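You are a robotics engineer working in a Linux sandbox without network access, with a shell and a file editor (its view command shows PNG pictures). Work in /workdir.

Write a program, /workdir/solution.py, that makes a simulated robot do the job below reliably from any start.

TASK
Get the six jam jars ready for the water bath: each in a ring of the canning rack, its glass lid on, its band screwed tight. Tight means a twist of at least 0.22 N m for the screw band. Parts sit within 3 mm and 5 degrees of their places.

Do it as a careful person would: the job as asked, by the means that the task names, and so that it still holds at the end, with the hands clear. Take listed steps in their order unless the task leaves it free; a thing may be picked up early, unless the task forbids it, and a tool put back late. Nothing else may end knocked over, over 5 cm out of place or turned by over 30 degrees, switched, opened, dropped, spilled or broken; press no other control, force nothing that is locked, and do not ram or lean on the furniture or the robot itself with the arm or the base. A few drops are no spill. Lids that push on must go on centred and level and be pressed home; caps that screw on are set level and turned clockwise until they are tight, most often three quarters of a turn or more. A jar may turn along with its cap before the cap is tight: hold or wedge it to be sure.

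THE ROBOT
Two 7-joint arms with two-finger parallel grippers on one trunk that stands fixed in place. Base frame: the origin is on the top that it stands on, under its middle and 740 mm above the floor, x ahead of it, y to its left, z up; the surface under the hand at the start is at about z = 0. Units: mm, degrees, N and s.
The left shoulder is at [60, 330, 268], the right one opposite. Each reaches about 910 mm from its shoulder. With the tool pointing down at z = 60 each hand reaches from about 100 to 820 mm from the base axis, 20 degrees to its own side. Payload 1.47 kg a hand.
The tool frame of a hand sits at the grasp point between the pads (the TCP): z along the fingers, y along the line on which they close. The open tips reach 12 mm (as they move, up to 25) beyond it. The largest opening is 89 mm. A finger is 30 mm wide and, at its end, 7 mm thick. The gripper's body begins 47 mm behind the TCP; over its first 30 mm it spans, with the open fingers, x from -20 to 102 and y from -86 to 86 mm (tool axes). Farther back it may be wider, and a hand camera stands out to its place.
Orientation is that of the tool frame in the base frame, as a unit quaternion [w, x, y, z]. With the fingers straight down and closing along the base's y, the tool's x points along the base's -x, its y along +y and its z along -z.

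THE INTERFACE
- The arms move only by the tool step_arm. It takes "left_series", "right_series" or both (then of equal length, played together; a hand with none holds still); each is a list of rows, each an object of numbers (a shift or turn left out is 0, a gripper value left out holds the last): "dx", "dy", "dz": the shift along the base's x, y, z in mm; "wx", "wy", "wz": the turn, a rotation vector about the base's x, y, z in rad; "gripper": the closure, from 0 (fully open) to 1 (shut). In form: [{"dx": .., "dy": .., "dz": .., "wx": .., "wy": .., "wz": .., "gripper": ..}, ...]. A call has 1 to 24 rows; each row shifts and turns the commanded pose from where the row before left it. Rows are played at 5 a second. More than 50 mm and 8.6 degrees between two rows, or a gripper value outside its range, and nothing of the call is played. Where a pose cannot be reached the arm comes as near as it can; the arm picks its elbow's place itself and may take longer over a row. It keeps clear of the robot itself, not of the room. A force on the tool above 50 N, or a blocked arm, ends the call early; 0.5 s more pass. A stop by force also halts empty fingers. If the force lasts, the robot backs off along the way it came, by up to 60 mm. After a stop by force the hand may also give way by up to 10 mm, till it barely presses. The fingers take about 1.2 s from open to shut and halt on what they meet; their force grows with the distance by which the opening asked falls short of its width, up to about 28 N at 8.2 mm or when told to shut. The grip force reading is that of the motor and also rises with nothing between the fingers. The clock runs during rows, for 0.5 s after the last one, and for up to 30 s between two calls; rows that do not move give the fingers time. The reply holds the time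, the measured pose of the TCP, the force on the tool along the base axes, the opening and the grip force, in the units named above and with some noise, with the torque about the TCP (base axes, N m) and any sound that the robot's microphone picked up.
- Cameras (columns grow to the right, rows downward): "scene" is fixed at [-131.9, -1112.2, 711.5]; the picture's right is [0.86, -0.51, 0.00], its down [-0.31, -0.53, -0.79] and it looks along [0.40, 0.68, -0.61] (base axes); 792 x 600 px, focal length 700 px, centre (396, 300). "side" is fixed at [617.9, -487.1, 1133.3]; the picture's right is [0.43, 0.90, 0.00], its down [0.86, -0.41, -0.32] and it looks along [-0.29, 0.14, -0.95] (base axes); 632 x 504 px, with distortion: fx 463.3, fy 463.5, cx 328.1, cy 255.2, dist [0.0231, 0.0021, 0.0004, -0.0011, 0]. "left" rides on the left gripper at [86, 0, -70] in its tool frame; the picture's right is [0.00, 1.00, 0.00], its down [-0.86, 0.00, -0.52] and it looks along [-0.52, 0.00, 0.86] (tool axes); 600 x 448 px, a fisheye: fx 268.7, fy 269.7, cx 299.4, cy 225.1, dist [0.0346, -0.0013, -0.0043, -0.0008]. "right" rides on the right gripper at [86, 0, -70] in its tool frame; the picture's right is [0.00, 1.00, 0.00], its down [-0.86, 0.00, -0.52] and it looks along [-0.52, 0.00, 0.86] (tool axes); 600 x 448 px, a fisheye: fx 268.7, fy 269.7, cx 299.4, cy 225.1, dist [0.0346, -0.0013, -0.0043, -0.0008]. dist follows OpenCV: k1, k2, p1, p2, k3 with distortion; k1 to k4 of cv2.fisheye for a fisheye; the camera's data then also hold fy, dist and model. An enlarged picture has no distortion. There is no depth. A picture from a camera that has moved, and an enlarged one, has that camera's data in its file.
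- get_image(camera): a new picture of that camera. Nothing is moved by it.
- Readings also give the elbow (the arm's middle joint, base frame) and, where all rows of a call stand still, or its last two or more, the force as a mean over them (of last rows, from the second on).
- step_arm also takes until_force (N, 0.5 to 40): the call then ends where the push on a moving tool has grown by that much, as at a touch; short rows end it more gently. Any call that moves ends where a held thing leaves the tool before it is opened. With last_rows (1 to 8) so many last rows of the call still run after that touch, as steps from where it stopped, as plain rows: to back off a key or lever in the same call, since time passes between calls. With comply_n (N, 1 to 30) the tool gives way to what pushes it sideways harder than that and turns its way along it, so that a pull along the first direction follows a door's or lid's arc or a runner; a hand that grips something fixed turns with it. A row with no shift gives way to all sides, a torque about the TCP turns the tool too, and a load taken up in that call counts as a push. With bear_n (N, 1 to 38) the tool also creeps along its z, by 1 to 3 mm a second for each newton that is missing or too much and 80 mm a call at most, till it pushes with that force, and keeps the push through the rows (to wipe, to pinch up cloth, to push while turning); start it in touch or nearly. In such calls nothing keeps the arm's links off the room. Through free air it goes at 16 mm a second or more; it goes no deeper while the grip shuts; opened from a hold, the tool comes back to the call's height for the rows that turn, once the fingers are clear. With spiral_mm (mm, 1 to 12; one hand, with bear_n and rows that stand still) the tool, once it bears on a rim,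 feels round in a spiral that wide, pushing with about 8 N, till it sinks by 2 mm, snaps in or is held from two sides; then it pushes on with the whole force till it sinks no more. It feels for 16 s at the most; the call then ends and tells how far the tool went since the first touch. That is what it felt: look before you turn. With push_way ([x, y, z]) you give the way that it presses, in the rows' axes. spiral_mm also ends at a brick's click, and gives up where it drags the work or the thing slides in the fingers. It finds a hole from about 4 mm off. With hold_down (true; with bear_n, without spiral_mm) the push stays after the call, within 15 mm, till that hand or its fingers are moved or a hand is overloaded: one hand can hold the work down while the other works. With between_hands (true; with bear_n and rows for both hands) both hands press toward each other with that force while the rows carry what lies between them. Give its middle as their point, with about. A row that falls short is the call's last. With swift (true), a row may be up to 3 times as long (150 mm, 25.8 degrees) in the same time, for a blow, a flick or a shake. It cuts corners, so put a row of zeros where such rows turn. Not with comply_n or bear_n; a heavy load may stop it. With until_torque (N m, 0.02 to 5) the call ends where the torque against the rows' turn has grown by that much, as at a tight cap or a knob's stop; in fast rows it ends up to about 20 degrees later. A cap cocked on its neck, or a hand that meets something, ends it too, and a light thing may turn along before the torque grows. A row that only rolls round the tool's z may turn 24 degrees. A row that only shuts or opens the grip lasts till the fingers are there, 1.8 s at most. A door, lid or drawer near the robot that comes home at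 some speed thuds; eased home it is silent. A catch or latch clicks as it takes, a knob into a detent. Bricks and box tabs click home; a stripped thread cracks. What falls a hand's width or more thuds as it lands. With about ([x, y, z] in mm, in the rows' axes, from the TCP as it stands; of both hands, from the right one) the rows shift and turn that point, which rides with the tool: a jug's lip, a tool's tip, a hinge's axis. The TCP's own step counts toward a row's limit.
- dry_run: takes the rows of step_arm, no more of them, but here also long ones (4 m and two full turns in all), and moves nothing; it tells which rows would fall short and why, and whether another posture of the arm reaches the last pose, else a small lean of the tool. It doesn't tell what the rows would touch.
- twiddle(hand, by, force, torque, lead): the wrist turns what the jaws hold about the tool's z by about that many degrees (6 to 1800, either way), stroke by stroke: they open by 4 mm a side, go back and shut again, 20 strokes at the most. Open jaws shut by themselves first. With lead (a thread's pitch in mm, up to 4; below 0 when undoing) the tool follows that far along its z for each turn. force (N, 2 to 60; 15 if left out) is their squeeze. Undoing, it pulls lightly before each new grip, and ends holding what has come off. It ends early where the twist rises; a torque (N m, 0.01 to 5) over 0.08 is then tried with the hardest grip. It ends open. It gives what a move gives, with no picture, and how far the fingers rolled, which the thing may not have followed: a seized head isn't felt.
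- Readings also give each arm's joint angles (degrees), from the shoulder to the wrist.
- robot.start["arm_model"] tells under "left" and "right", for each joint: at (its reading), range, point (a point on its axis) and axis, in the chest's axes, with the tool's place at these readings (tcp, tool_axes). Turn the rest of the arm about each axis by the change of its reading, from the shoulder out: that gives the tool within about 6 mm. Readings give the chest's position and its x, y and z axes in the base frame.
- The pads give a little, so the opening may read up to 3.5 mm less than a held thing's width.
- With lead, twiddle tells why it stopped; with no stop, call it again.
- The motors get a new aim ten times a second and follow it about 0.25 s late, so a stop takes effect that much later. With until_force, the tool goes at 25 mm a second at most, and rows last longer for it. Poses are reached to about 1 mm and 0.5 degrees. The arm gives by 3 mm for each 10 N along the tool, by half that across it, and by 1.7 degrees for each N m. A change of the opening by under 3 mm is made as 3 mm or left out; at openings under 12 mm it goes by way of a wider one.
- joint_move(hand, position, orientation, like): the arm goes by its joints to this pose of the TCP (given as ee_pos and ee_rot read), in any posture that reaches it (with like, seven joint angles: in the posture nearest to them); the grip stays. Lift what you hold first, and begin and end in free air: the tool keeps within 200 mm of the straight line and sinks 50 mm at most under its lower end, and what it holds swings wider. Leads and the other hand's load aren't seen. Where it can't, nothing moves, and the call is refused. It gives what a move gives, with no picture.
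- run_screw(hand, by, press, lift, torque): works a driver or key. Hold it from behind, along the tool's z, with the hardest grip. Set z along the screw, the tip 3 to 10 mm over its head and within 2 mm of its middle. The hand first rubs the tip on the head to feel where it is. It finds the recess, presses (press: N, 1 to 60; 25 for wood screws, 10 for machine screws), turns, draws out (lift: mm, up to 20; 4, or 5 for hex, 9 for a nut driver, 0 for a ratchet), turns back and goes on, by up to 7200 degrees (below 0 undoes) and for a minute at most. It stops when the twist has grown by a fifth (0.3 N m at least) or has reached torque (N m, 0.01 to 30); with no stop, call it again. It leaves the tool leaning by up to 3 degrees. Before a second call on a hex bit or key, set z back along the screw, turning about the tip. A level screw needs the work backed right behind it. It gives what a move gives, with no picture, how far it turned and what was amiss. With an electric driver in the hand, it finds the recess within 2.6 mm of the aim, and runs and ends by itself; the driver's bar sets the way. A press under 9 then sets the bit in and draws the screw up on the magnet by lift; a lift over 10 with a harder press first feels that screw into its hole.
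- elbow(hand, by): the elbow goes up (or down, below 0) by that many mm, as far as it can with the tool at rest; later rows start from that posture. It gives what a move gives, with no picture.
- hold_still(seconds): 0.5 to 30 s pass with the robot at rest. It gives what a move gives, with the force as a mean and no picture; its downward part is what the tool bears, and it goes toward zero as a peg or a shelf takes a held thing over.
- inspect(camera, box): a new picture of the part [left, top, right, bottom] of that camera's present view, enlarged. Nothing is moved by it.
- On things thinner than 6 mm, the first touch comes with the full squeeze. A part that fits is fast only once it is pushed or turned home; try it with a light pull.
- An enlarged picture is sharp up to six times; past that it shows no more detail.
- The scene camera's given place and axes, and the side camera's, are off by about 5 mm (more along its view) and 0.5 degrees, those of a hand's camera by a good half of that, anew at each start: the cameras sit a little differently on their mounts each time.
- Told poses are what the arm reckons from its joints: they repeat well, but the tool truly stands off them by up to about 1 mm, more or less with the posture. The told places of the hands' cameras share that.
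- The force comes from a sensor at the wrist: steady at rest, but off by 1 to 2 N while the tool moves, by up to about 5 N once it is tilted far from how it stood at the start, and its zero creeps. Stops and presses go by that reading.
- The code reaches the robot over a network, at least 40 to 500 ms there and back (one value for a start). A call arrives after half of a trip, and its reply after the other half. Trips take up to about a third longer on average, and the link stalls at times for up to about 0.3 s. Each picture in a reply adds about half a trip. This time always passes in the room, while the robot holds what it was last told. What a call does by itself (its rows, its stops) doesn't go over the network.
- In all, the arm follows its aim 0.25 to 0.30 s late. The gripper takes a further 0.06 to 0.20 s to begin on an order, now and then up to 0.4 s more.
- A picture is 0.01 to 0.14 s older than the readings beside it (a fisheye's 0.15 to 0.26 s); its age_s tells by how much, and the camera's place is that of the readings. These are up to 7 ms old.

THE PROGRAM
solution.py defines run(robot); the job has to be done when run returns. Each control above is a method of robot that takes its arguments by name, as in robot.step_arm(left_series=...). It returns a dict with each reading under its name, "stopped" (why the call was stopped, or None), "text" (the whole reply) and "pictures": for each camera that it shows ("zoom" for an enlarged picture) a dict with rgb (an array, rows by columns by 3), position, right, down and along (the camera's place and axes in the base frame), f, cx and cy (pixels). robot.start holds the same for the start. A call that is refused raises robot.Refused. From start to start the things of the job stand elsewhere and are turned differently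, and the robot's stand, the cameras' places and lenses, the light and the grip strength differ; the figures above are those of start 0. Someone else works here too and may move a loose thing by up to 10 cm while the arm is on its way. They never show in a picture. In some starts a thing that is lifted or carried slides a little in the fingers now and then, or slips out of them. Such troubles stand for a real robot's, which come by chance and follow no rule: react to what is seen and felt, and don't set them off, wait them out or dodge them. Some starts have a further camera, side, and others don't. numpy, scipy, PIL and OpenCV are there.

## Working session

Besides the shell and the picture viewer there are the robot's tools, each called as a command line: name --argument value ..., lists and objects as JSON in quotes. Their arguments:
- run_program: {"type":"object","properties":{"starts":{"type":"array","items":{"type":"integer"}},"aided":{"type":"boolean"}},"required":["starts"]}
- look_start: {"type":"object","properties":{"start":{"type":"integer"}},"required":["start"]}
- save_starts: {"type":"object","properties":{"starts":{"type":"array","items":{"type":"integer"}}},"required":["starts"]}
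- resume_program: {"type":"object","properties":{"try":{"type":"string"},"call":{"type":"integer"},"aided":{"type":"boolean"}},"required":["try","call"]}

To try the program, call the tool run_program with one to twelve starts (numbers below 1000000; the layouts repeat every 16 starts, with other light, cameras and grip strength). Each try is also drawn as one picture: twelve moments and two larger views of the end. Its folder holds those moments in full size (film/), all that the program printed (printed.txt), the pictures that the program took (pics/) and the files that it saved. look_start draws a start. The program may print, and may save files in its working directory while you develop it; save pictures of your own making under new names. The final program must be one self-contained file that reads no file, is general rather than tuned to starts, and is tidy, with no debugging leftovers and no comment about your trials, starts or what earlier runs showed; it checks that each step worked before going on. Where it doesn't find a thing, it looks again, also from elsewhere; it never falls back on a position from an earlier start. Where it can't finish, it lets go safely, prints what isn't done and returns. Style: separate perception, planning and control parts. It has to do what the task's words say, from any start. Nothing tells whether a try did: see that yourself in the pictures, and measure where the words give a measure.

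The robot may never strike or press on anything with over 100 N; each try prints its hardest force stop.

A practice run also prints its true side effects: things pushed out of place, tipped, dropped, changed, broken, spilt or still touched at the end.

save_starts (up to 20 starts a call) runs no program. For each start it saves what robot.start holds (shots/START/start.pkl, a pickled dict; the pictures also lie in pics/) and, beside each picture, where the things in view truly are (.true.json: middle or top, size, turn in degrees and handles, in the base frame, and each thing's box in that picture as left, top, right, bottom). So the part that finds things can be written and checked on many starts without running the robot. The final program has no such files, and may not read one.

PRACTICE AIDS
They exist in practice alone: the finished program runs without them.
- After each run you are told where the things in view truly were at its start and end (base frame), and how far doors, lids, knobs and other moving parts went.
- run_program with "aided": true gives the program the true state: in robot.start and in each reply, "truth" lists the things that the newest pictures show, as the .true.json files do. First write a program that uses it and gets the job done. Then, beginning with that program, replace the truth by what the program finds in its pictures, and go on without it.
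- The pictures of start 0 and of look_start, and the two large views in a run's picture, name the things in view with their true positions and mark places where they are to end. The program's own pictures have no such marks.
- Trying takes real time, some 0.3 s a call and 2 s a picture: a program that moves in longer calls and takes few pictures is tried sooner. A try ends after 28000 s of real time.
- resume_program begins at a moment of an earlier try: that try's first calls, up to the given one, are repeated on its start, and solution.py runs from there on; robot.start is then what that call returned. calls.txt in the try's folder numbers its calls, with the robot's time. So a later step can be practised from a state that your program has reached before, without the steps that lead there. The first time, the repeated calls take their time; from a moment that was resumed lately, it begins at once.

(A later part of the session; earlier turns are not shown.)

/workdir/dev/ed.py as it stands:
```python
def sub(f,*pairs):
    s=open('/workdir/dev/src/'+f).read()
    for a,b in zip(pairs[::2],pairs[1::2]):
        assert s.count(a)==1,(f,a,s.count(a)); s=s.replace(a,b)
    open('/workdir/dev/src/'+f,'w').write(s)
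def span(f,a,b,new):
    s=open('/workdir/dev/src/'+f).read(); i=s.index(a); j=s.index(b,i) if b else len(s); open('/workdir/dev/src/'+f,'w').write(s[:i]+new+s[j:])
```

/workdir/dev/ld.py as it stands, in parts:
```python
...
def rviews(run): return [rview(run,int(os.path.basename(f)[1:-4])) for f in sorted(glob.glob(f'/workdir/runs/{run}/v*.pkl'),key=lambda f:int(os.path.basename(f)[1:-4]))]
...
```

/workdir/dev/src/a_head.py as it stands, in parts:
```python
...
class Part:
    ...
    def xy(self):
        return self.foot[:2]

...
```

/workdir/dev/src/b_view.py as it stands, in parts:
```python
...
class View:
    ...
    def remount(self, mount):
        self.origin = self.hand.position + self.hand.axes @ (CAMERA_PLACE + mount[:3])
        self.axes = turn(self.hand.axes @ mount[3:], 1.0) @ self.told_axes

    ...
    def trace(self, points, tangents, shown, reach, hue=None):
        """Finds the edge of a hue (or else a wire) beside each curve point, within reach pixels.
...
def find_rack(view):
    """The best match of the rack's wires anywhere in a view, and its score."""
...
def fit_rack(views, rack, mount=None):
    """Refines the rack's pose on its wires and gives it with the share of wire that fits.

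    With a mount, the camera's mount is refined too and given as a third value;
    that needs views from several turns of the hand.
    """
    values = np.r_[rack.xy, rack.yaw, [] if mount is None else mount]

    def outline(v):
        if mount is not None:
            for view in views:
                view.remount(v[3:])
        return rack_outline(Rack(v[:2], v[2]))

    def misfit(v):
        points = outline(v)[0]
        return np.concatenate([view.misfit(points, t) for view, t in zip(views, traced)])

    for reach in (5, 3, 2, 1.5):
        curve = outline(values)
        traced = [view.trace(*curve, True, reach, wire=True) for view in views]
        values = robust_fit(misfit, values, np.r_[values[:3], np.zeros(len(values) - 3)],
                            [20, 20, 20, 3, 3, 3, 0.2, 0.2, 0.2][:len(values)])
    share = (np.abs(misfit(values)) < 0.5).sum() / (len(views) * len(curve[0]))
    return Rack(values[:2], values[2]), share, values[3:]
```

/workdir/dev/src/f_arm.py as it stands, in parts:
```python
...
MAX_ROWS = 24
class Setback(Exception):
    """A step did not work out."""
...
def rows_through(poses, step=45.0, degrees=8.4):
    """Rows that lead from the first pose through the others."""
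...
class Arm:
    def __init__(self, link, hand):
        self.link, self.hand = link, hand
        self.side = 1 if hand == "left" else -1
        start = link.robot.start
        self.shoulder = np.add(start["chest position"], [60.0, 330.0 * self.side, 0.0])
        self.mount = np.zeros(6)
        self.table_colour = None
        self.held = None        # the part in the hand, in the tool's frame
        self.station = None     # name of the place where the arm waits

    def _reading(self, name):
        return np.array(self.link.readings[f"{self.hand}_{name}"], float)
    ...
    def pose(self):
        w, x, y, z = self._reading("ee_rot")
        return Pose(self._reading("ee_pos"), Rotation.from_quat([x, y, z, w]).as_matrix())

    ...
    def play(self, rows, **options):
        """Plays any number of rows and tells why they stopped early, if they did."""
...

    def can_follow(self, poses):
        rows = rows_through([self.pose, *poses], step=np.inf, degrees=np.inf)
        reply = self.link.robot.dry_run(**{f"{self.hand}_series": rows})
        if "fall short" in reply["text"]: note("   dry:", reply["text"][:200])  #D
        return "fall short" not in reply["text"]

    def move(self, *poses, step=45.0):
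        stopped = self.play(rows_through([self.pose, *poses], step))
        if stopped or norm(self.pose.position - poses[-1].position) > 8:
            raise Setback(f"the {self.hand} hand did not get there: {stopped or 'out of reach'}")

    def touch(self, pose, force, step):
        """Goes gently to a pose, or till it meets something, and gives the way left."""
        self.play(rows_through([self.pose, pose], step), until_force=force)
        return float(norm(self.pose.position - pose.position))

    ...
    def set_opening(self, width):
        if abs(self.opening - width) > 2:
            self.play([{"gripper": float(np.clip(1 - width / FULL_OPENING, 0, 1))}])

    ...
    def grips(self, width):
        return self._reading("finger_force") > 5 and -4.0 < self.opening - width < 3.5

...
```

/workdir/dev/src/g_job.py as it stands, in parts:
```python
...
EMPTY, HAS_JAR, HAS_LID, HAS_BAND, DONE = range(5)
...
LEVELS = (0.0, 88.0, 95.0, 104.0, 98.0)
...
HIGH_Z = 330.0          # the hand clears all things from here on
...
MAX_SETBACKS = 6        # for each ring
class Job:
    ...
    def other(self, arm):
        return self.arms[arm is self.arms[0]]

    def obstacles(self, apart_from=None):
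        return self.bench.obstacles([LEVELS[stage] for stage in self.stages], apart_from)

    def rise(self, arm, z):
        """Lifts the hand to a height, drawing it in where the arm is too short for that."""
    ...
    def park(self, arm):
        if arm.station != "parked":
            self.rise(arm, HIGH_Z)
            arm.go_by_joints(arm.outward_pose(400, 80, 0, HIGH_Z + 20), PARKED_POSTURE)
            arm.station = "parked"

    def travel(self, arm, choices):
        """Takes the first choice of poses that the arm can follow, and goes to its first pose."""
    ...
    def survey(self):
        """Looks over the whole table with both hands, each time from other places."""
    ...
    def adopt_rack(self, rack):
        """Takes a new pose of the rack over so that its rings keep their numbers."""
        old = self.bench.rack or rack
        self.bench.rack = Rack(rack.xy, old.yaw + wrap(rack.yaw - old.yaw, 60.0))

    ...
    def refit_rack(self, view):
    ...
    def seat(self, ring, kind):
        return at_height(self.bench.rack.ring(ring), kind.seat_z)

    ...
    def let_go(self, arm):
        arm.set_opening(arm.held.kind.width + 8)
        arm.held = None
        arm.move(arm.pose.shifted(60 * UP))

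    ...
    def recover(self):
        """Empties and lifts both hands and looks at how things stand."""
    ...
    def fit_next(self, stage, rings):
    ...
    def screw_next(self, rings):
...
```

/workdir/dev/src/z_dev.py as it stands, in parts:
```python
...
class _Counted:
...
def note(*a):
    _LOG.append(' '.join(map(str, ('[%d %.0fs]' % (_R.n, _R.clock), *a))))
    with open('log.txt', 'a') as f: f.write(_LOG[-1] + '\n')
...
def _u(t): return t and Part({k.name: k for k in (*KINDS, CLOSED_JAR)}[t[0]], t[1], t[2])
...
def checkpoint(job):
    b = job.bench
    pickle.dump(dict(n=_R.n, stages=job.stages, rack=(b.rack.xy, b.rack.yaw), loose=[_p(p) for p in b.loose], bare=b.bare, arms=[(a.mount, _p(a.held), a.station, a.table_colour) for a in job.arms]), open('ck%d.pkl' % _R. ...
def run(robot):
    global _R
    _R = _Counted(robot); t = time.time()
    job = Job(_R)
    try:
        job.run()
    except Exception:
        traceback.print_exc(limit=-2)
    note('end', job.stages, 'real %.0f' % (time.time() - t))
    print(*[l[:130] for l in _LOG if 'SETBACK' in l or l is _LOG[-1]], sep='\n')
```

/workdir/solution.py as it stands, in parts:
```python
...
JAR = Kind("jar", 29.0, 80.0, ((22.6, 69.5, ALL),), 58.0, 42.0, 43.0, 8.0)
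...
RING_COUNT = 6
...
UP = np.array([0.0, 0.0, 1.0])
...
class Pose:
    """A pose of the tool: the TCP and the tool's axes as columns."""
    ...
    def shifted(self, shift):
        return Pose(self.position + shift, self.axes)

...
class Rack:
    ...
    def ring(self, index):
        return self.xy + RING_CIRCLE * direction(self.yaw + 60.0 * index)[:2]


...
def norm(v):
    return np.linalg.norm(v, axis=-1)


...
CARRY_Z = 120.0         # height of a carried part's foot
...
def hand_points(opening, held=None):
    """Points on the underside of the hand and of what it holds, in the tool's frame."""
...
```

```bash
cd /workdir && cat dev/src/g_job.py
```

```text
# ---------------------------------------------------------------------------
# The job
# ---------------------------------------------------------------------------

# How far a ring has got, what it then lacks and how high it is filled.
EMPTY, HAS_JAR, HAS_LID, HAS_BAND, DONE = range(5)
LACKS = ("has no jar", "has no lid", "has no band", "has a band that is not tight")
LEVELS = (0.0, 88.0, 95.0, 104.0, 98.0)

TIGHT = 0.45            # N m; a band keeps about two thirds of what it was turned with
HIGH_Z = 330.0          # the hand clears all things from here on
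HOLD_Z = 222.0          # a level hand clears the racked jars here
PARKED_POSTURE = (-80.0, -15.0, 0.0, 116.0, 0.0, 79.0, 0.0)
LEVEL_POSTURE = (0.0, 15.0, 20.0, 135.0, 105.0, 75.0, 25.0)
# (distance, azimuth, roll) of the survey's views, from the arm's own side inwards.
SURVEY = ((380, 85, 90), (400, 45, 90), (400, 0, 90), (380, -45, -90), (330, -62, -130))
MAX_SETBACKS = 6        # for each ring


class Job:
    def __init__(self, robot):
        link = Link(robot)
        self.arms = [Arm(link, "left"), Arm(link, "right")]
        self.bench = Bench()
        self.stages = [EMPTY] * RING_COUNT
        self.setbacks = [0] * RING_COUNT
        self.surveys = 0

    # -- getting about --

    def other(self, arm):
        return self.arms[arm is self.arms[0]]

    def obstacles(self, apart_from=None):
        return self.bench.obstacles([LEVELS[stage] for stage in self.stages], apart_from)

    def rise(self, arm, z):
        """Lifts the hand to a height, drawing it in where the arm is too short for that."""
        pose = arm.pose
        if pose.position[2] < z - 5:
            goal = pose.at_z(z)
            excess = max(norm(pose.position[:2] - arm.shoulder[:2]) - 580, 0)
            inward = -excess * direction(bearing(pose.position - arm.shoulder))
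            arm.move(pose.at_z(np.clip(pose.position[2], 170, z)), goal.shifted(inward))

    def park(self, arm):
        if arm.station != "parked":
            self.rise(arm, HIGH_Z)
            arm.go_by_joints(arm.outward_pose(400, 80, 0, HIGH_Z + 20), PARKED_POSTURE)
            arm.station = "parked"

    def travel(self, arm, choices):
        """Takes the first choice of poses that the arm can follow, and goes to its first pose."""
        points, obstacles = hand_points(arm.opening, arm.held), self.obstacles()
        for poses in choices:
            path = route(arm.shoulder, arm.pose, poses[0], points, obstacles)
            if path and arm.can_follow(path + list(poses[1:])):
                arm.move(*path)
                return poses
        raise Setback(f"the {arm.hand} hand finds no free way")

    # -- looking --

    def survey(self):
        """Looks over the whole table with both hands, each time from other places."""
        shift = wrap(self.surveys * 0.8, 2.0)
        self.surveys += 1
        views = {}
        for arm in self.arms:
            self.park(self.other(arm))
            self.park(arm)
            arm.set_opening(FULL_OPENING)
            views[arm] = []
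            for distance, azimuth, roll in SURVEY:
                goal = arm.outward_pose(distance + 110 * abs(shift), azimuth + 12 * abs(shift),
                                        roll + 25 * shift, HIGH_Z)
                arm.move(*swing(arm.shoulder, arm.pose, goal, HIGH_Z))
                views[arm].append(arm.look())
            arm.table_colour = np.median([view.table_colour for view in views[arm]], axis=0)
        every_view = sum(views.values(), [])
        rack, score = max((find_rack(view) for view in every_view), key=lambda match: match[1])
        if score > 0.4:
            self.adopt_rack(rack)
        elif self.bench.rack is None:
            raise Setback("the rack is not to be seen")
        for arm in reversed(self.arms):
            if not arm.mount.any() and max(self.stages) == EMPTY:
                self.calibrate(arm)
            for view in views[arm]:
                view.remount(arm.mount)
        for view in every_view:
            self.bench.update(view)
        note_bench(self)  #D

    def adopt_rack(self, rack):
        """Takes a new pose of the rack over so that its rings keep their numbers."""
        old = self.bench.rack or rack
        self.bench.rack = Rack(rack.xy, old.yaw + wrap(rack.yaw - old.yaw, 60.0))

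    def calibrate(self, arm):
        """Finds how the hand's camera sits on its mount, from four views of the empty rack."""
        out = self.bench.rack.xy - arm.shoulder[:2]
        if norm(out) > 760:
            return
        self.park(self.other(arm))
        centre = arm.shoulder[:2] + unit(out) * np.clip(norm(out), 290, 570)
        views = []
        for roll, aside, z in ((-135, 60, 250), (-45, -60, 160), (45, 60, 250), (135, -60, 160)):
            axes = tool_axes(bearing(out) + arm.side * roll)
            self.travel(arm, [[Pose(at_height(centre, z) + aside * axes[:, 1], axes)]])
            views.append(arm.look())
        rack = max((find_rack(view) for view in views), key=lambda match: match[1])[0]
        rack, share, mount = fit_rack(views, rack, np.zeros(6))
        note("calibrated", arm.hand, mount, share, rack)  #D
        if share > 0.3:
            self.adopt_rack(rack)
            arm.mount = mount

    def refit_rack(self, view):
        rack, share, _ = fit_rack([view], self.bench.rack)
        if share < 0.3:
            moved, moved_share, _ = fit_rack([view], find_rack(view)[0])
            if moved_share > share + 0.1:
                rack, share = moved, moved_share
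        note("   rack", rack.xy, round(rack.yaw, 2), round(share, 2))  #D
        if share > 0.12:
            self.adopt_rack(rack)

    def seat(self, ring, kind):
        return at_height(self.bench.rack.ring(ring), kind.seat_z)

    # -- taking and setting down --

    def pick(self, arm, part):
        """Takes a loose part, following it if it has been moved."""
        kind = part.kind
        self.park(self.other(arm))
        arm.set_opening(kind.width + FINGER_ROOM)
        for _ in range(3):
            ranked = grasps(arm.shoulder, arm.pose, part, self.obstacles(part.xy))
            _, grasp = self.travel(arm, [(pose.shifted(45 * UP), pose) for _, pose in ranked])
            seen = self.spot(arm, part)
            grasp = grasp.shifted(seen.foot - part.foot)
            room = clearance(grasp, hand_points(arm.opening), self.obstacles(seen.xy))
            moved, part = norm(seen.xy - part.xy), seen
            note("   pick", part.xy, "moved %.1f room %.1f score %.2f" % (moved, room, part.score), "lean %.0f" % angle_between(grasp.axes[:, 2], -UP), joints(arm))  #D
            if moved < 10 and room > 1:
                break
        else:
            raise Setback(f"the {kind.name} does not stay in one place")
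        arm.move(grasp.shifted((kind.height - kind.tip_z + 12) * UP))
        if arm.touch(grasp, 5.0, 5.0) > 2.5:
            raise Setback(f"the fingers met something on their way round the {kind.name}")
        if not arm.grip(kind.width):
            note("   width", arm.opening)  #D
            arm.set_opening(kind.width + FINGER_ROOM)
            raise Setback(f"the grip missed the {kind.name}")
        arm.held = arm.pose.local(part)
        arm.held.foot[1] = 0.0
        note("   gripped", arm.opening, arm.held.foot)  #D
        self.bench.loose.remove(part)

    def spot(self, arm, part):
        """Finds a part again from where the hand is, or else from higher up."""
        for z in (0.0, 260.0):
            self.rise(arm, z)
            near = [p for p in self.bench.update(arm.look())
                    if p.kind is part.kind and norm(p.xy - part.xy) < (150 if z else 45)]
            if near:
                return min(near, key=lambda p: norm(p.xy - part.xy))
        self.bench.loose = [p for p in self.bench.loose if p is not part]
        raise Setback(f"a {part.kind.name} is no longer where it was seen")

    def sight(self, arm, ring):
        """Measures the held part and its place in one picture; gives the pose that seats it."""
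        kind = arm.held.kind
        for _ in range(3):
            seat = self.seat(ring, kind)
            ranked = ranked_poses(arm.shoulder, arm.pose, arm.held, seat, self.obstacles(seat[:2]), True)
            _, planned = self.travel(arm, [(sighting_pose(pose, kind), pose) for _, pose in ranked])
            view = arm.look()
            held = find_held(view, arm.held)
            if held.score < 0.25 or not arm.grips(kind.width):
                raise Setback(f"the {kind.name} is no longer firmly in the hand")
            note("   held", held.foot, "was", arm.held.foot, "axis", np.degrees(held.axis[:2]), "score %.2f" % held.score, joints(arm))  #D
            arm.held = held
            self.refit_rack(view)
            seat = self.seat(ring, kind)
            if kind in (LID, BAND):
                under = KINDS[KINDS.index(kind) - 1]
                base = find_near(view, under, self.seat(ring, under))
                if base is None:
                    raise Setback(f"ring {ring + 1} shows no {under.name}")
                note("   base", base.xy - seat[:2], "score %.2f" % base.score)  #D
                seat = at_height(base.xy, kind.seat_z)
            pose = holding_pose(held, seat, planned.heading)
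            if norm(pose.position - planned.position) < 8:
                return pose
        raise Setback(f"the {kind.name} or its place keeps moving")

    def place(self, arm, ring):
        """Seats the held part in or over a ring and lets go of it."""
        kind = arm.held.kind
        for _ in range(4):
            pose = self.sight(arm, ring)
            depth = kind.entry_z - kind.seat_z
            arm.move(pose.shifted((CARRY_Z - kind.seat_z) * UP), pose.shifted((depth + 14) * UP), step=25)
            arm.move(pose.shifted((depth + 5) * UP))
            note("   aim off", arm.pose.position[:2] - pose.position[:2])  #D
            zero = arm.settle()  #D
            arm.touch(pose.shifted(-3 * UP), 3.0, 2.5)
            gap = arm.pose.position[2] - pose.position[2]
            now = arm.settle()  #D
            note("   touched gap %.1f" % gap, "off", arm.pose.position[:2] - pose.position[:2], "F", now[0] - zero[0], "M", now[1] - zero[1])  #D
            if gap < min(depth / 2, 5):
                arm.set_opening(kind.width + 8)
                arm.held = None
                arm.move(arm.pose.shifted(60 * UP))
                return
            arm.move(arm.pose.shifted(20 * UP))
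        raise Setback(f"the {kind.name} does not go home in ring {ring + 1}")

    def set_down(self, arm, near):
        """Stands the held part on a free spot of the table near a place."""
        kind = arm.held.kind

        def choices():
            obstacles = self.obstacles()
            for xy in sorted(self.bench.free_spots(obstacles), key=lambda xy: norm(xy - near)):
                for _, pose in ranked_poses(arm.shoulder, arm.pose, arm.held, at_height(xy, 0), obstacles, True)[:1]:
                    yield sighting_pose(pose, kind), pose

        for _ in range(3):
            _, pose = self.travel(arm, choices())
            foot = pose.world(arm.held).foot
            view = arm.look()
            self.bench.update(view)
            arm.held = find_held(view, arm.held)
            pose = holding_pose(arm.held, foot, pose.heading)
            if clearance(pose, hand_points(arm.opening, arm.held), self.obstacles()) > 5:
                break
        arm.move(pose.shifted(CARRY_Z * UP), pose.shifted(35 * UP), step=25)
        arm.touch(pose.shifted(-5 * UP), 3.0, 3.0)
        self.let_go(arm)
        self.bench.update(arm.look())

    def let_go(self, arm):
        arm.set_opening(arm.held.kind.width + 8)
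        arm.held = None
        arm.move(arm.pose.shifted(60 * UP))

    def read_rack(self):
        """Looks into the rack from above and takes over how far each ring has got."""
        arm = min(self.arms, key=lambda arm: norm(arm.shoulder[:2] - self.bench.rack.xy))
        self.park(self.other(arm))
        arm.set_opening(FULL_OPENING)
        centre = at_height(self.bench.rack.xy, 260)
        self.travel(arm, [[Pose(centre, tool_axes(bearing(centre - arm.shoulder)))]])
        view = arm.look()
        self.refit_rack(view)
        self.bench.update(view)
        for ring, known in enumerate(self.stages):
            seen = EMPTY
            for stage, kind in enumerate(KINDS, HAS_JAR):
                heights = (-6, -4, -2, 0, 2) if kind is BAND else (0,)
                if find_near(view, kind, self.seat(ring, kind), heights=heights):
                    seen = stage
            self.stages[ring] = DONE if (known, seen) == (DONE, HAS_BAND) else seen
        note("read rack", self.stages)  #D

    def recover(self):
        """Empties and lifts both hands and looks at how things stand."""
        for arm in self.arms:
            if arm.held and arm.grips(arm.held.kind.width):
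                self.set_down(arm, arm.pose.position[:2])
            arm.held = None
            if not arm.station:
                self.rise(arm, 260.0)
                self.bench.update(arm.look())
        self.read_rack()

    # -- the steps --

    def choose(self, kind, rings):
        """The part, arm and ring to do next: those with the fewest other ways go first."""
        options = []
        for arm in self.arms:
            held = planned_hold(kind)
            in_reach = [ring for ring in rings if ranked_poses(
                arm.shoulder, arm.pose, held, self.seat(ring, kind),
                self.obstacles(self.bench.rack.ring(ring)), True)]
            for part in self.bench.parts(kind):
                for merit, _ in grasps(arm.shoulder, arm.pose, part, self.obstacles(part.xy))[:1]:
                    options += [(part, arm, ring, merit) for ring in in_reach]

        def cost(option):
            part, arm, ring, merit = option
            way = norm(self.bench.rack.ring(ring) - arm.shoulder[:2])
            return (sum(o[0] is part for o in options) >= len(rings),
                    way / 100 - merit + 3 * (arm.station == "parked"))

        return min(options, key=cost)[:3] if options else None

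    def fit_next(self, stage, rings):
        kind = KINDS[stage]
        choice = self.choose(kind, rings)
        if choice is None:
            self.ring = rings[0]
            self.survey()
            raise Setback(f"no {kind.name} was within reach")
        part, arm, self.ring = choice
        note(kind.name, part.xy, arm.hand, "ring", self.ring, self.bench.rack.ring(self.ring))  #D
        self.pick(arm, part)
        self.place(arm, self.ring)
        self.stages[self.ring] += 1
        view = arm.look()
        seated = find_near(view, kind, self.seat(self.ring, kind))
        if seated is None:
            raise Setback(f"the {kind.name} is not to be seen in ring {self.ring + 1}")
        seated = fit_part(view, seated, 3.0, 3.0, 3.0)
        note("   seated", seated.foot - self.seat(self.ring, kind), "tilt %.1f score %.2f" % (seated.tilt, seated.score))  #D

    def stand_by(self, holder):
        """Brings the holding hand, level and open, to the side of the rack."""
        if holder.station != "standing by":
            self.park(self.other(holder))
            self.rise(holder, HIGH_Z)
            holder.set_opening(FULL_OPENING)
            xy = self.bench.rack.xy + [0, 260 * holder.side]
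            holder.go_by_joints(side_pose(holder.side, at_height(xy, HIGH_Z)), LEVEL_POSTURE)
            holder.move(side_pose(holder.side, at_height(xy, HOLD_Z + 10)))
            holder.station = "standing by"

    def screw_next(self, rings):
        ring = self.ring = rings[0]
        seat = self.seat(ring, BAND)
        turner = min(self.arms, key=lambda arm: norm(arm.shoulder[:2] - self.bench.rack.xy))
        holder = self.other(turner)
        note("screw ring", ring, seat, turner.hand)  #D
        self.stand_by(holder)
        self.run_down(turner, ring)
        self.tighten(turner, holder, ring)
        self.place(turner, ring)
        self.stages[ring] = DONE

    def run_down(self, arm, ring):
        """Turns a band down its thread till the jar turns along; ends with the hand round it."""
        open_width = BAND.width + 8
        arm.set_opening(open_width)
        seat = self.seat(ring, BAND)
        held = planned_hold(BAND)
        held.foot[2] -= 4
        heading = bearing(seat - arm.shoulder) + 150
        pose = holding_pose(held, seat, heading)
        self.travel(arm, [(pose.shifted(45 * UP), pose)])
        view = arm.look()
        band = find_near(view, BAND, seat, heights=(-6, -4, -2, 0, 2))
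        if band is None:
            raise Setback(f"ring {ring + 1} shows no band")
        note("   band", band.foot - seat, "score %.2f" % band.score, joints(arm))  #D
        pose = holding_pose(held, band.foot, heading)
        arm.move(pose.shifted(30 * UP))
        if arm.touch(pose, 5.0, 5.0) > 2.5:
            raise Setback("the fingers met something on their way round the band")
        for stroke in range(4):
            if not arm.grip(BAND.width):
                raise Setback("the grip missed the band")
            before = arm.pose.position[2]
            arm.roll(300, bear_n=4.0)
            sunk = before - arm.pose.position[2]
            note("   stroke sunk %.1f" % sunk, arm.pose.position - pose.position, arm._reading("ft_force"), arm._reading("moment"), joints(arm))  #D
            arm.set_opening(open_width)
            if stroke > 0 and sunk < 3.3:
                return
            arm.roll(-300)

    def tighten(self, turner, holder, ring):
        """Lifts a closed jar to the holding hand and twists its band tight."""
        azimuth = bearing(turner.pose.position - turner.shoulder)
        roll_now = arm_plane(turner.shoulder, turner.pose)[2]
        turner.roll(roll_now - (wrap(90 - azimuth - 50, 180) + 50))
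        empty = turner.settle()[0]
        if not turner.grip(BAND.width):
            raise Setback("the grip missed the band")
        turner.held = turner.pose.local(Part(CLOSED_JAR, at_height(turner.pose.position, JAR.seat_z)))
        lift = HOLD_Z - 30 - JAR.seat_z
        towards = direction(bearing(holder.shoulder - turner.pose.position))
        back = np.array([0.0, holder.side, 0.0])
        waiting = holder.pose
        for shift in range(0, 241, 40):
            hold = side_pose(holder.side, at_height(turner.pose.position + shift * towards, HOLD_Z) + 6 * back)
            if holder.can_follow([hold.shifted(70 * back), hold.shifted(-10 * back)]):
                break
        else:
            raise Setback("the holding hand does not reach the jar")
        raised = turner.pose.shifted(lift * UP)
        turner.move(raised, raised.shifted(shift * towards), step=30)
        force, zero = turner.settle()
        note("   lifted shift", shift, "weight", force - empty)  #D
        hold = side_pose(holder.side, turner.pose.world(turner.held).foot + 30 * UP + 6 * back)
        holder.move(hold.shifted(90 * back), hold.shifted(50 * back))
        holder.look()  #D
        holder.touch(hold, 5.0, 5.0)
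        holder.grip(2 * JAR.radius)
        note("   holder", holder.opening, joints(holder), "turner F, M", *turner.settle())  #D
        for _ in range(30):
            twist = turner.settle()[1][2] - zero[2]
            note("   twist %.2f heading %.1f" % (twist, turner.pose.heading))  #D
            if twist > TIGHT - 0.03:
                break
            turner.roll(max((TIGHT - twist) / 0.08, 0.8), step=2.0)
        turner.roll(-twist / 0.08, step=2.0)
        holder.set_opening(FULL_OPENING)
        holder.move(hold.shifted(90 * back), waiting)
        holder.station = "standing by"

    def run(self):
        for arm in self.arms:
            self.rise(arm, HIGH_Z + 20)
        self.survey()
        while (stage := min(self.stages)) < DONE:
            checkpoint(self)  #D
            rings = [ring for ring in range(RING_COUNT) if self.stages[ring] == stage]
            try:
                if stage == HAS_BAND:
                    self.screw_next(rings)
                else:
                    self.fit_next(stage, rings)
            except Setback as setback:
                note("SETBACK", setback)  #D
                self.setbacks[self.ring] += 1
                if stage == HAS_BAND or self.setbacks[self.ring] > 2:  #D
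                    raise  #D
                self.recover()


def run(robot):
    Job(robot).run()
```

```bash
cd /workdir && ls runs && cat dev/t6.py && cat runs/014_start12/log.txt | cut -c1-170 | tail -45
```

```text
002_start5
003_start5
004_start5
005_start5
006_start5
007_start5
008_start5
009_start5
010_start5
011_start0
011_start1
011_start10
011_start11
011_start2
011_start3
011_start4
011_start5
011_start6
011_start7
011_start8
011_start9
012_start10
013_start0
013_start10
013_start5
014_start10
014_start12
014_start5
015_start5
from ld import *
for run in sys.argv[1:]:
    for v in rviews(run)[18:]:
        def true(k,xy): 
            t=min([t for t in v.truth if NM.get(t['name']) is k],key=lambda t:norm(np.array(t['centre'][:2])-xy)); return np.r_[t['centre'][:2],t['centre'][2]],t['tilt']
        if v.held:
            h=find_held(v,v.held)
            if h is None: print(v.n,'held none'); continue
            w=v.hand.world(h); c,tl=true(h.kind,w.xy)
            print(v.n,'held',h.foot-v.held.foot,'tilt %.1f'%w.tilt,tl,'err',w.foot+h.kind.height/2*w.axis-c,'%.2f'%h.score)
        else:
            c,_=true(JAR,v.hand.position[:2]); p=find_near(v,JAR,c-40*UP)
            print(v.n,'   near',p and (p.xy-c[:2],round(p.score,2)),c[2])
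[414 604s]    held [  3.9   1.6  24.9] was [  3.3   1.9  25.2] axis [ 0.1 -0.1] score 0.74 [18, -67, -7, 175, -6, 72, -45]
[414 604s]    rack [ 327.4 -288.4] 28.93 0.51
[414 604s]    base [ 1.6  0.2] score 0.76
[416 607s]    aim off [ 0.1  0.4]
[418 609s]    stop: stopped in row 2 (right hand): the force on the tool changed by as much as 
[419 610s]    touched gap 10.4 off [ 0.5  0.5] F [-0.2  0.2  1.1] M [-0.1 -0.  -0. ]
[424 614s]    held [  1.3   1.5  27.3] was [  3.9   1.6  24.9] axis [ 5.7 -0.1] score 0.83 [18, -68, -7, 175, -7, 72, -45]
[424 614s]    rack [ 327.5 -288.5] 28.93 0.5
[424 614s]    base [ 1.7  0.2] score 0.77
[426 617s]    aim off [-0.5 -0.3]
[428 620s]    stop: stopped in row 3 (right hand): the force on the tool changed by as much as 
[429 621s]    touched gap 9.6 off [-0.2 -0.2] F [-0.1  0.   0.1] M [ 0. -0.  0.]
[430 622s] SETBACK the lid does not go home in ring 3
[436 632s]    stop: stopped in row 14 (right hand): the force on the tool changed by as much as
[448 645s]    rack [ 327.7 -288.4] 28.93 0.63
[448 645s] read rack [1, 1, 1, 2, 3, 1]
[448 645s] lid [ 300.8 -101.7] right ring 2 [ 259.2 -247.1]
[453 653s]    pick [ 299.9 -101.2] moved 1.1 room 16.7 score 0.93 lean 0 [34, -9, 9, 156, 2, 33, -22]
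[456 658s]    gripped 51.7 [  0.6   0.   29.1]
[460 662s]    held [  5.9   1.2  25.3] was [  0.6   0.   29.1] axis [-0.1  0.1] score 0.74 [20, -68, -6, 175, -6, 73, -33]
[460 662s]    rack [ 327.5 -288.5] 28.92 0.49
[460 662s]    base [ 1.5  0. ] score 0.89
[462 666s]    aim off [-0.3  0.6]
[464 668s]    stop: stopped in row 3 (right hand): the force on the tool changed by as much as 
[465 669s]    touched gap 9.5 off [-0.7  0.1] F [ 0.2  0.2  0.2] M [-0.  0.  0.]
[470 673s]    held [  4.5   1.7  27.2] was [  5.9   1.2  25.3] axis [ 5.8  0.1] score 0.78 [19, -70, -6, 176, -6, 74, -34]
[470 673s]    rack [ 327.7 -288.5] 28.87 0.48
[470 673s]    base [ 1.6 -0.1] score 0.80
[472 676s]    aim off [ 0.4 -0.5]
[474 678s]    stop: stopped in row 3 (right hand): the force on the tool changed by as much as 
[475 680s]    touched gap 9.1 off [ 0.6 -0.4] F [-0.2  0.1 -0.3] M [-0. -0. -0.]
[480 684s]    held [  3.3   1.2  26.6] was [  4.5   1.7  27.2] axis [ 5.8  0.1] score 0.81 [27, -58, -27, 170, -18, 66, -83]
[480 684s]    rack [ 327.7 -288.5] 28.97 0.46
[480 684s]    base [ 0.  -1.4] score 0.83
[482 687s]    aim off [ 0.5 -0.6]
[484 689s]    stop: stopped in row 2 (right hand): the force on the tool changed by as much as 
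[485 691s]    touched gap 9.9 off [ 1.  -0.5] F [-0.3  0.  -0.2] M [-0.  -0.1 -0. ]
[490 694s]    held [  0.4   1.1  28.4] was [  3.3   1.2  26.6] axis [ 5.8  0.1] score 0.77 [27, -57, -26, 169, -18, 66, -83]
[490 694s]    rack [ 327.6 -288.4] 28.94 0.48
[490 694s]    base [ 0.6 -1.4] score 0.82
[492 698s]    aim off [-0.3  0.3]
[494 700s]    stop: stopped in row 4 (right hand): the force on the tool changed by as much as 
[495 702s]    touched gap 4.5 off [ 0.8  0.2] F [-0.3 -0.4 -0.2] M [ 0.1 -0.1 -0. ]
[496 702s] SETBACK the lid does not go home in ring 3
[496 702s] end [1, 1, 1, 2, 3, 1] real 928
```

```bash
cd /workdir/dev && python3 - <<'E'
from ed import *
sub('b_view.py',"view.trace(*curve, True, reach, wire=True)","view.trace(*curve, True, reach)")
E
cat > t8.py <<'E'
from ld import *
# calibration check: groups of 4 views after the 10 survey views
for run in sys.argv[1:]:
    vs=rviews(run)
    for k in (10,14):
        g=vs[k:k+4]
        if len({v.name for v in g})>1 or any(v.opening<85 for v in g): continue
        for v in g: v.remount(np.zeros(6))
        fr=[find_rack(v) for v in g]
        rack=max(fr,key=lambda m:m[1])[0]
        t=[t for t in g[0].truth if 'rack' in t['name']] if g[0].truth else []
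        print(run,g[0].name,'find',[(r.xy.round(1).tolist(),r.yaw,round(float(s),2)) for r,s in fr], t and t[0]['centre'])
        m=np.zeros(6)
        for it in range(3):
            rack,share,m=fit_rack(g,rack,m); print('   ',rack.xy,round(rack.yaw,2),'%.2f'%share,m)
E
python3 t8.py 013_start0 013_start10 013_start5 014_start10 014_start12 014_start5
```

```text
013_start0 right find [([378.4, -289.3], np.float64(27.0), 0.76), ([377.3, -288.7], np.float64(27.0), 0.68), ([378.3, -286.5], np.float64(27.0), 0.68), ([378.6, -286.8], np.float64(27.0), 0.67)] [378.0, -288.0, 35.0]
    [ 377.92 -288.31] 27.12 0.84 [ 1.8   0.7   1.09  0.01 -0.22  0.15]
    [ 377.92 -288.32] 27.12 0.83 [ 1.8   0.7   1.09  0.01 -0.22  0.15]
    [ 377.93 -288.32] 27.12 0.84 [ 1.8   0.7   1.09  0.01 -0.22  0.15]
013_start0 left find [([375.7, -287.0], np.float64(27.0), 0.6), ([375.7, -290.9], np.float64(27.0), 0.39), ([381.1, -293.1], np.float64(27.0), 0.54), ([385.1, -289.2], np.float64(27.0), 0.36)] [378.0, -288.0, 35.0]
    [ 378.69 -288.54] 27.51 0.71 [-4.27 -2.66  2.91  0.04  0.06 -0.21]
    [ 378.72 -288.54] 27.52 0.70 [-4.27 -2.69  2.91  0.04  0.06 -0.22]
    [ 378.73 -288.54] 27.52 0.71 [-4.26 -2.69  2.91  0.04  0.06 -0.22]
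013_start10 right find [([420.0, 84.2], np.float64(59.0), 0.72), ([419.0, 76.8], np.float64(59.0), 0.63), ([412.1, 78.1], np.float64(59.0), 0.67), ([413.9, 84.2], np.float64(59.0), 0.64)] [416.0, 81.0, 35.0]
    [418.59  83.15] 58.84 0.31 [ 1.72 -0.14 -1.73  0.07  0.08  0.  ]
    [415.89  80.78] 58.77 0.86 [ 4.   -1.9  -1.86  0.12  0.17  0.06]
    [415.89  80.78] 58.77 0.86 [ 4.01 -1.89 -1.85  0.12  0.17  0.06]
013_start10 left find [([414.6, 76.8], np.float64(59.0), 0.66), ([420.0, 78.7], np.float64(59.0), 0.58), ([417.4, 82.0], np.float64(59.0), 0.67), ([412.4, 82.6], np.float64(59.0), 0.57)] [416.0, 81.0, 35.0]
    [416.21  80.1 ] 58.52 0.84 [-2.71  2.94 -2.52 -0.01  0.23  0.17]
    [416.21  80.1 ] 58.52 0.84 [-2.71  2.94 -2.52 -0.01  0.23  0.17]
    [416.21  80.1 ] 58.53 0.85 [-2.71  2.94 -2.52 -0.01  0.23  0.17]
013_start5 right find [([377.7, 11.0], np.float64(36.0), 0.67), ([374.7, 7.7], np.float64(36.0), 0.49), ([370.8, 9.0], np.float64(36.0), 0.62), ([373.6, 12.9], np.float64(36.0), 0.44)] [374.0, 10.0, 35.0]
    [374.06  10.17] 36.3 0.83 [ 4.25 -1.83 -2.63 -0.29 -0.    0.04]
    [374.06  10.18] 36.31 0.83 [ 4.26 -1.82 -2.64 -0.29 -0.01  0.04]
    [374.06  10.18] 36.31 0.83 [ 4.26 -1.83 -2.64 -0.29 -0.01  0.04]
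013_start5 left find [([370.9, 8.6], np.float64(36.0), 0.51), ([378.9, 8.6], np.float64(35.0), 0.36), ([378.5, 11.7], np.float64(36.0), 0.46), ([370.1, 15.2], np.float64(36.0), 0.39)] [374.0, 10.0, 35.0]
    [373.99  10.23] 36.37 0.79 [-1.39  2.97 -4.46  0.15 -0.04  0.03]
    [373.99  10.23] 36.37 0.79 [-1.38  2.98 -4.45  0.15 -0.04  0.02]
    [374.    10.23] 36.37 0.79 [-1.39  2.98 -4.46  0.15 -0.04  0.02]
014_start10 right find [([420.1, 83.3], np.float64(59.0), 0.69), ([419.3, 76.0], np.float64(59.0), 0.58), ([411.8, 78.0], np.float64(59.0), 0.71), ([414.0, 84.0], np.float64(59.0), 0.61)] [416.0, 81.0, 35.0]
    [413.24  78.83] 58.83 0.32 [ 1.62 -1.18 -1.9  -0.07  0.09 -0.01]
    [415.91  80.75] 58.83 0.86 [ 3.99 -2.3  -1.74  0.06  0.16 -0.  ]
    [415.91  80.75] 58.83 0.86 [ 4.   -2.3  -1.73  0.06  0.15  0.  ]
014_start10 left find [([415.4, 76.7], np.float64(59.0), 0.65), ([419.0, 77.8], np.float64(59.0), 0.59), ([418.2, 82.7], np.float64(59.0), 0.66), ([412.3, 82.7], np.float64(59.0), 0.54)] [416.0, 81.0, 35.0]
    [416.15  80.07] 58.53 0.85 [-2.55  2.4  -2.21 -0.09  0.19  0.16]
    [416.15  80.07] 58.53 0.85 [-2.56  2.39 -2.21 -0.09  0.19  0.16]
    [416.15  80.07] 58.53 0.85 [-2.56  2.39 -2.22 -0.09  0.19  0.16]
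014_start12 right find [([327.0, -290.1], np.float64(29.0), 0.66), ([323.8, -287.2], np.float64(29.0), 0.53), ([325.8, -285.1], np.float64(29.0), 0.66), ([329.0, -287.1], np.float64(29.0), 0.5)] [326.0, -287.0, 35.0]
    [ 325.89 -287.28] 28.89 0.84 [ 3.25 -0.13 -1.81 -0.3  -0.19 -0.17]
    [ 325.89 -287.28] 28.89 0.84 [ 3.25 -0.13 -1.81 -0.3  -0.18 -0.17]
    [ 325.89 -287.28] 28.89 0.84 [ 3.25 -0.13 -1.81 -0.3  -0.19 -0.17]
014_start12 left find [([328.0, -287.1], np.float64(29.0), 0.57), ([326.8, -284.5], np.float64(30.0), 0.32), ([322.4, -283.7], np.float64(29.0), 0.46), ([320.9, -287.9], np.float64(29.0), 0.34)] [326.0, -287.0, 35.0]
    [ 325.36 -286.36] 29.13 0.77 [ 4.74 -0.24 -4.04 -0.19  0.05 -0.08]
    [ 325.35 -286.36] 29.13 0.77 [ 4.73 -0.23 -4.05 -0.19  0.06 -0.08]
    [ 325.36 -286.36] 29.13 0.77 [ 4.72 -0.23 -4.05 -0.19  0.06 -0.08]
014_start5 right find [([378.1, 10.8], np.float64(36.0), 0.68), ([373.6, 7.1], np.float64(36.0), 0.51), ([370.1, 8.4], np.float64(36.0), 0.61), ([373.0, 13.3], np.float64(36.0), 0.44)] [374.0, 10.0, 35.0]
    [373.94   9.86] 36.25 0.82 [ 4.12 -1.15 -2.71 -0.16  0.04  0.11]
    [373.87   9.88] 36.25 0.84 [ 4.19 -1.47 -2.75 -0.21  0.04  0.1 ]
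    [373.87   9.88] 36.25 0.84 [ 4.19 -1.47 -2.75 -0.21  0.04  0.1 ]
014_start5 left find [([370.7, 8.1], np.float64(36.0), 0.52), ([378.2, 4.2], np.float64(37.0), 0.35), ([378.7, 12.2], np.float64(36.0), 0.46), ([369.7, 15.8], np.float64(36.0), 0.36)] [374.0, 10.0, 35.0]
    [373.98  10.22] 36.29 0.67 [-1.25  2.68 -4.3   0.07 -0.08  0.09]
    [374.1   10.31] 36.43 0.79 [-1.47  2.55 -4.47  0.06 -0.04 -0.05]
    [374.1   10.31] 36.43 0.79 [-1.46  2.55 -4.47  0.06 -0.04 -0.05]
```

```bash
cd /workdir/dev && python3 - <<'E'
from ed import *
sub('f_arm.py',
'''        self.station = None     # name of the place where the arm waits
''','''        self.station = None     # name of the place where the arm waits
        self.aim = self.pose.position   # where the rows so far have sent the TCP
''',
'''        self.station = None
        for first in range(0, len(rows), MAX_ROWS):''','''        self.station = None
        for first in range(0, len(rows), MAX_ROWS):''',
'''    def can_follow(self, poses):''','''    def follow(self, poses, step, **options):
        """Plays rows through some poses.

        The hand lands a little beside each aim, so rows count from the aim, not from the hand.
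        """
        off = self.pose.position - self.aim
        start = Pose(self.aim + off * (0.3 if norm(off) < 1.2 else 1.0), self.pose.axes)
        stopped = self.play(rows_through([start, *poses], step), **options)
        self.aim = self.pose.position if stopped else poses[-1].position
        return stopped

    def can_follow(self, poses):''',
'''        stopped = self.play(rows_through([self.pose, *poses], step))
''','''        stopped = self.follow(poses, step)
''',
'''        self.play(rows_through([self.pose, pose], step), until_force=force)
''','''        self.follow([pose], step, until_force=force)
''')
sub('g_job.py',
'''    def obstacles(self, apart_from=None):
        return self.bench.obstacles([LEVELS[stage] for stage in self.stages], apart_from)
''','''    def obstacles(self, arm, apart_from=None):
        """What an arm must keep off; the robot wants extra room round its other shoulder."""
        things = self.bench.obstacles([LEVELS[stage] for stage in self.stages], apart_from)
        return np.vstack([things, [*self.other(arm).shoulder[:2], 100.0, 500.0]])
''',
"hand_points(arm.opening, arm.held), self.obstacles()\n","hand_points(arm.opening, arm.held), self.obstacles(arm)\n",
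"for poses in choices:","for poses in itertools.islice(choices, 25):",
"self.obstacles(part.xy))\n            _, grasp = self.travel(arm, [(pose.shifted(45 * UP), pose) for _, pose in ranked])",
"self.obstacles(arm, part.xy))\n            _, grasp, _ = self.travel(arm, [(pose.shifted(hover * UP), pose, pose.shifted(CARRY_Z * UP))\n                                            for _, pose in ranked])",
'''        kind = part.kind
        self.park(self.other(arm))
''','''        kind = part.kind
        hover = kind.height - kind.tip_z + 35
        self.park(self.other(arm))
''',
"self.obstacles(seen.xy)","self.obstacles(arm, seen.xy)",
"self.obstacles(seat[:2])","self.obstacles(arm, seat[:2])",
"obstacles = self.obstacles()\n","obstacles = self.obstacles(arm)\n",
"arm.held), self.obstacles()) > 5","arm.held), self.obstacles(arm)) > 5",
"self.obstacles(self.bench.rack.ring(ring))","self.obstacles(arm, self.bench.rack.ring(ring))",
"self.obstacles(part.xy))[:1]","self.obstacles(arm, part.xy))[:1]",
'''        rack = max((find_rack(view) for view in views), key=lambda match: match[1])[0]
        rack, share, mount = fit_rack(views, rack, np.zeros(6))
''','''        racks, scores = zip(*map(find_rack, views))
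        rack = Rack(np.median([rack.xy for rack in racks], axis=0), racks[np.argmax(scores)].yaw)
        mount = np.zeros(6)
        for _ in range(3):
            rack, share, mount = fit_rack(views, rack, mount)
''',
"        if share > 0.3:\n            self.adopt_rack(rack)\n            arm.mount","        if share > 0.55:\n            self.adopt_rack(rack)\n            arm.mount",
'''                arm.set_opening(kind.width + 8)
                arm.held = None
                arm.move(arm.pose.shifted(60 * UP))
                return
''','''                return self.let_go(arm)
''',
'''            if held.score < 0.25 or not arm.grips(kind.width):
                raise Setback(f"the {kind.name} is no longer firmly in the hand")
''','''            if not arm.grips(kind.width):
                raise Setback(f"the {kind.name} is no longer firmly in the hand")
''',
'''            arm.held = held
            self.refit_rack(view)''','''            if kind is JAR:
                held = arm.held
            arm.held = held
            self.refit_rack(view)''',
)
span('g_job.py',"        while (stage := min(self.stages)) < DONE:","\n\ndef run(robot)",'''        while rings := [ring for ring in range(RING_COUNT)
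                        if self.stages[ring] < DONE and self.setbacks[ring] < MAX_SETBACKS]:
            checkpoint(self)  #D
            stage = min(self.stages[ring] for ring in rings)
            rings = [ring for ring in rings if self.stages[ring] == stage]
            try:
                if stage == HAS_BAND:
                    self.screw_next(rings)
                else:
                    self.fit_next(stage, rings)
            except Setback as setback:
                note("SETBACK", setback)  #D
                self.setbacks[self.ring] += 1
                if stage == HAS_BAND:  #D
                    raise  #D
                self.recover()
''')
sub('g_job.py',"MAX_SETBACKS = 6 ","MAX_SETBACKS = 2 ")
sub('z_dev.py','''    _R = _Counted(robot); t = time.time()
    job = Job(_R)
    try:
        job.run()
''','''    _R = _Counted(robot); t = time.time()
    job = Job(_R)
    if '_CK' in globals() and robot.start['clock'] > 1:
        import base64, zlib
        c = pickle.loads(zlib.decompress(base64.b64decode(_CK))); b = job.bench
        _R.n = c['n']; job.stages = c['stages']; b.rack = Rack(*c['rack']); b.loose = [_u(p) for p in c['loose']]; b.bare = c['bare']
        for a, (m, h, s, tc) in zip(job.arms, c['arms']): a.mount, a.held, a.station, a.table_colour = m, _u(h), s, tc
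        job.surveys = 1; job.begin = lambda: None
    try:
        (globals().get('experiment') or Job.run)(job)
''')
sub('g_job.py','''    def run(self):
        for arm in self.arms:
            self.rise(arm, HIGH_Z + 20)
        self.survey()
''','''    def begin(self):
        for arm in self.arms:
            self.rise(arm, HIGH_Z + 20)
        self.survey()

    def run(self):
        self.begin()
''')
E
cat > build.py <<'E'
"""build.py [final] [runs/x/ckN.pkl] [experiment.py]"""
import glob,sys,base64,zlib
final='final' in sys.argv
s=''.join(open(f).read() for f in sorted(glob.glob('/workdir/dev/src/[a-%s]*.py'%('y' if final else 'z'))))
if final: s=''.join(l for l in s.splitlines(True) if not l.rstrip().endswith('#D'))
for a in sys.argv[1:]:
    if a.endswith('.pkl'): s+='\n_CK = %r\n'%base64.b64encode(zlib.compress(open(a,'rb').read()))
    if a.endswith('.py'): s+='\n'+open(a).read()
compile(s,'solution.py','exec'); open('/workdir/solution.py','w').write(s); print(s.count('\n'),'lines')
E
cd .. && python3 dev/build.py && grep -n "obstacles(" dev/src/g_job.py
```

```text
1369 lines
34:    def obstacles(self, arm, apart_from=None):
36:        things = self.bench.obstacles([LEVELS[stage] for stage in self.stages], apart_from)
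56:        points, obstacles = hand_points(arm.opening, arm.held), self.obstacles(arm)
146:            ranked = grasps(arm.shoulder, arm.pose, part, self.obstacles(arm, part.xy))
151:            room = clearance(grasp, hand_points(arm.opening), self.obstacles(arm, seen.xy))
186:            ranked = ranked_poses(arm.shoulder, arm.pose, arm.held, seat, self.obstacles(arm, seat[:2]), True)
234:            obstacles = self.obstacles(arm)
246:            if clearance(pose, hand_points(arm.opening, arm.held), self.obstacles(arm)) > 5:
297:                self.obstacles(arm, self.bench.rack.ring(ring)), True)]
299:                for merit, _ in grasps(arm.shoulder, arm.pose, part, self.obstacles(arm, part.xy))[:1]:
```

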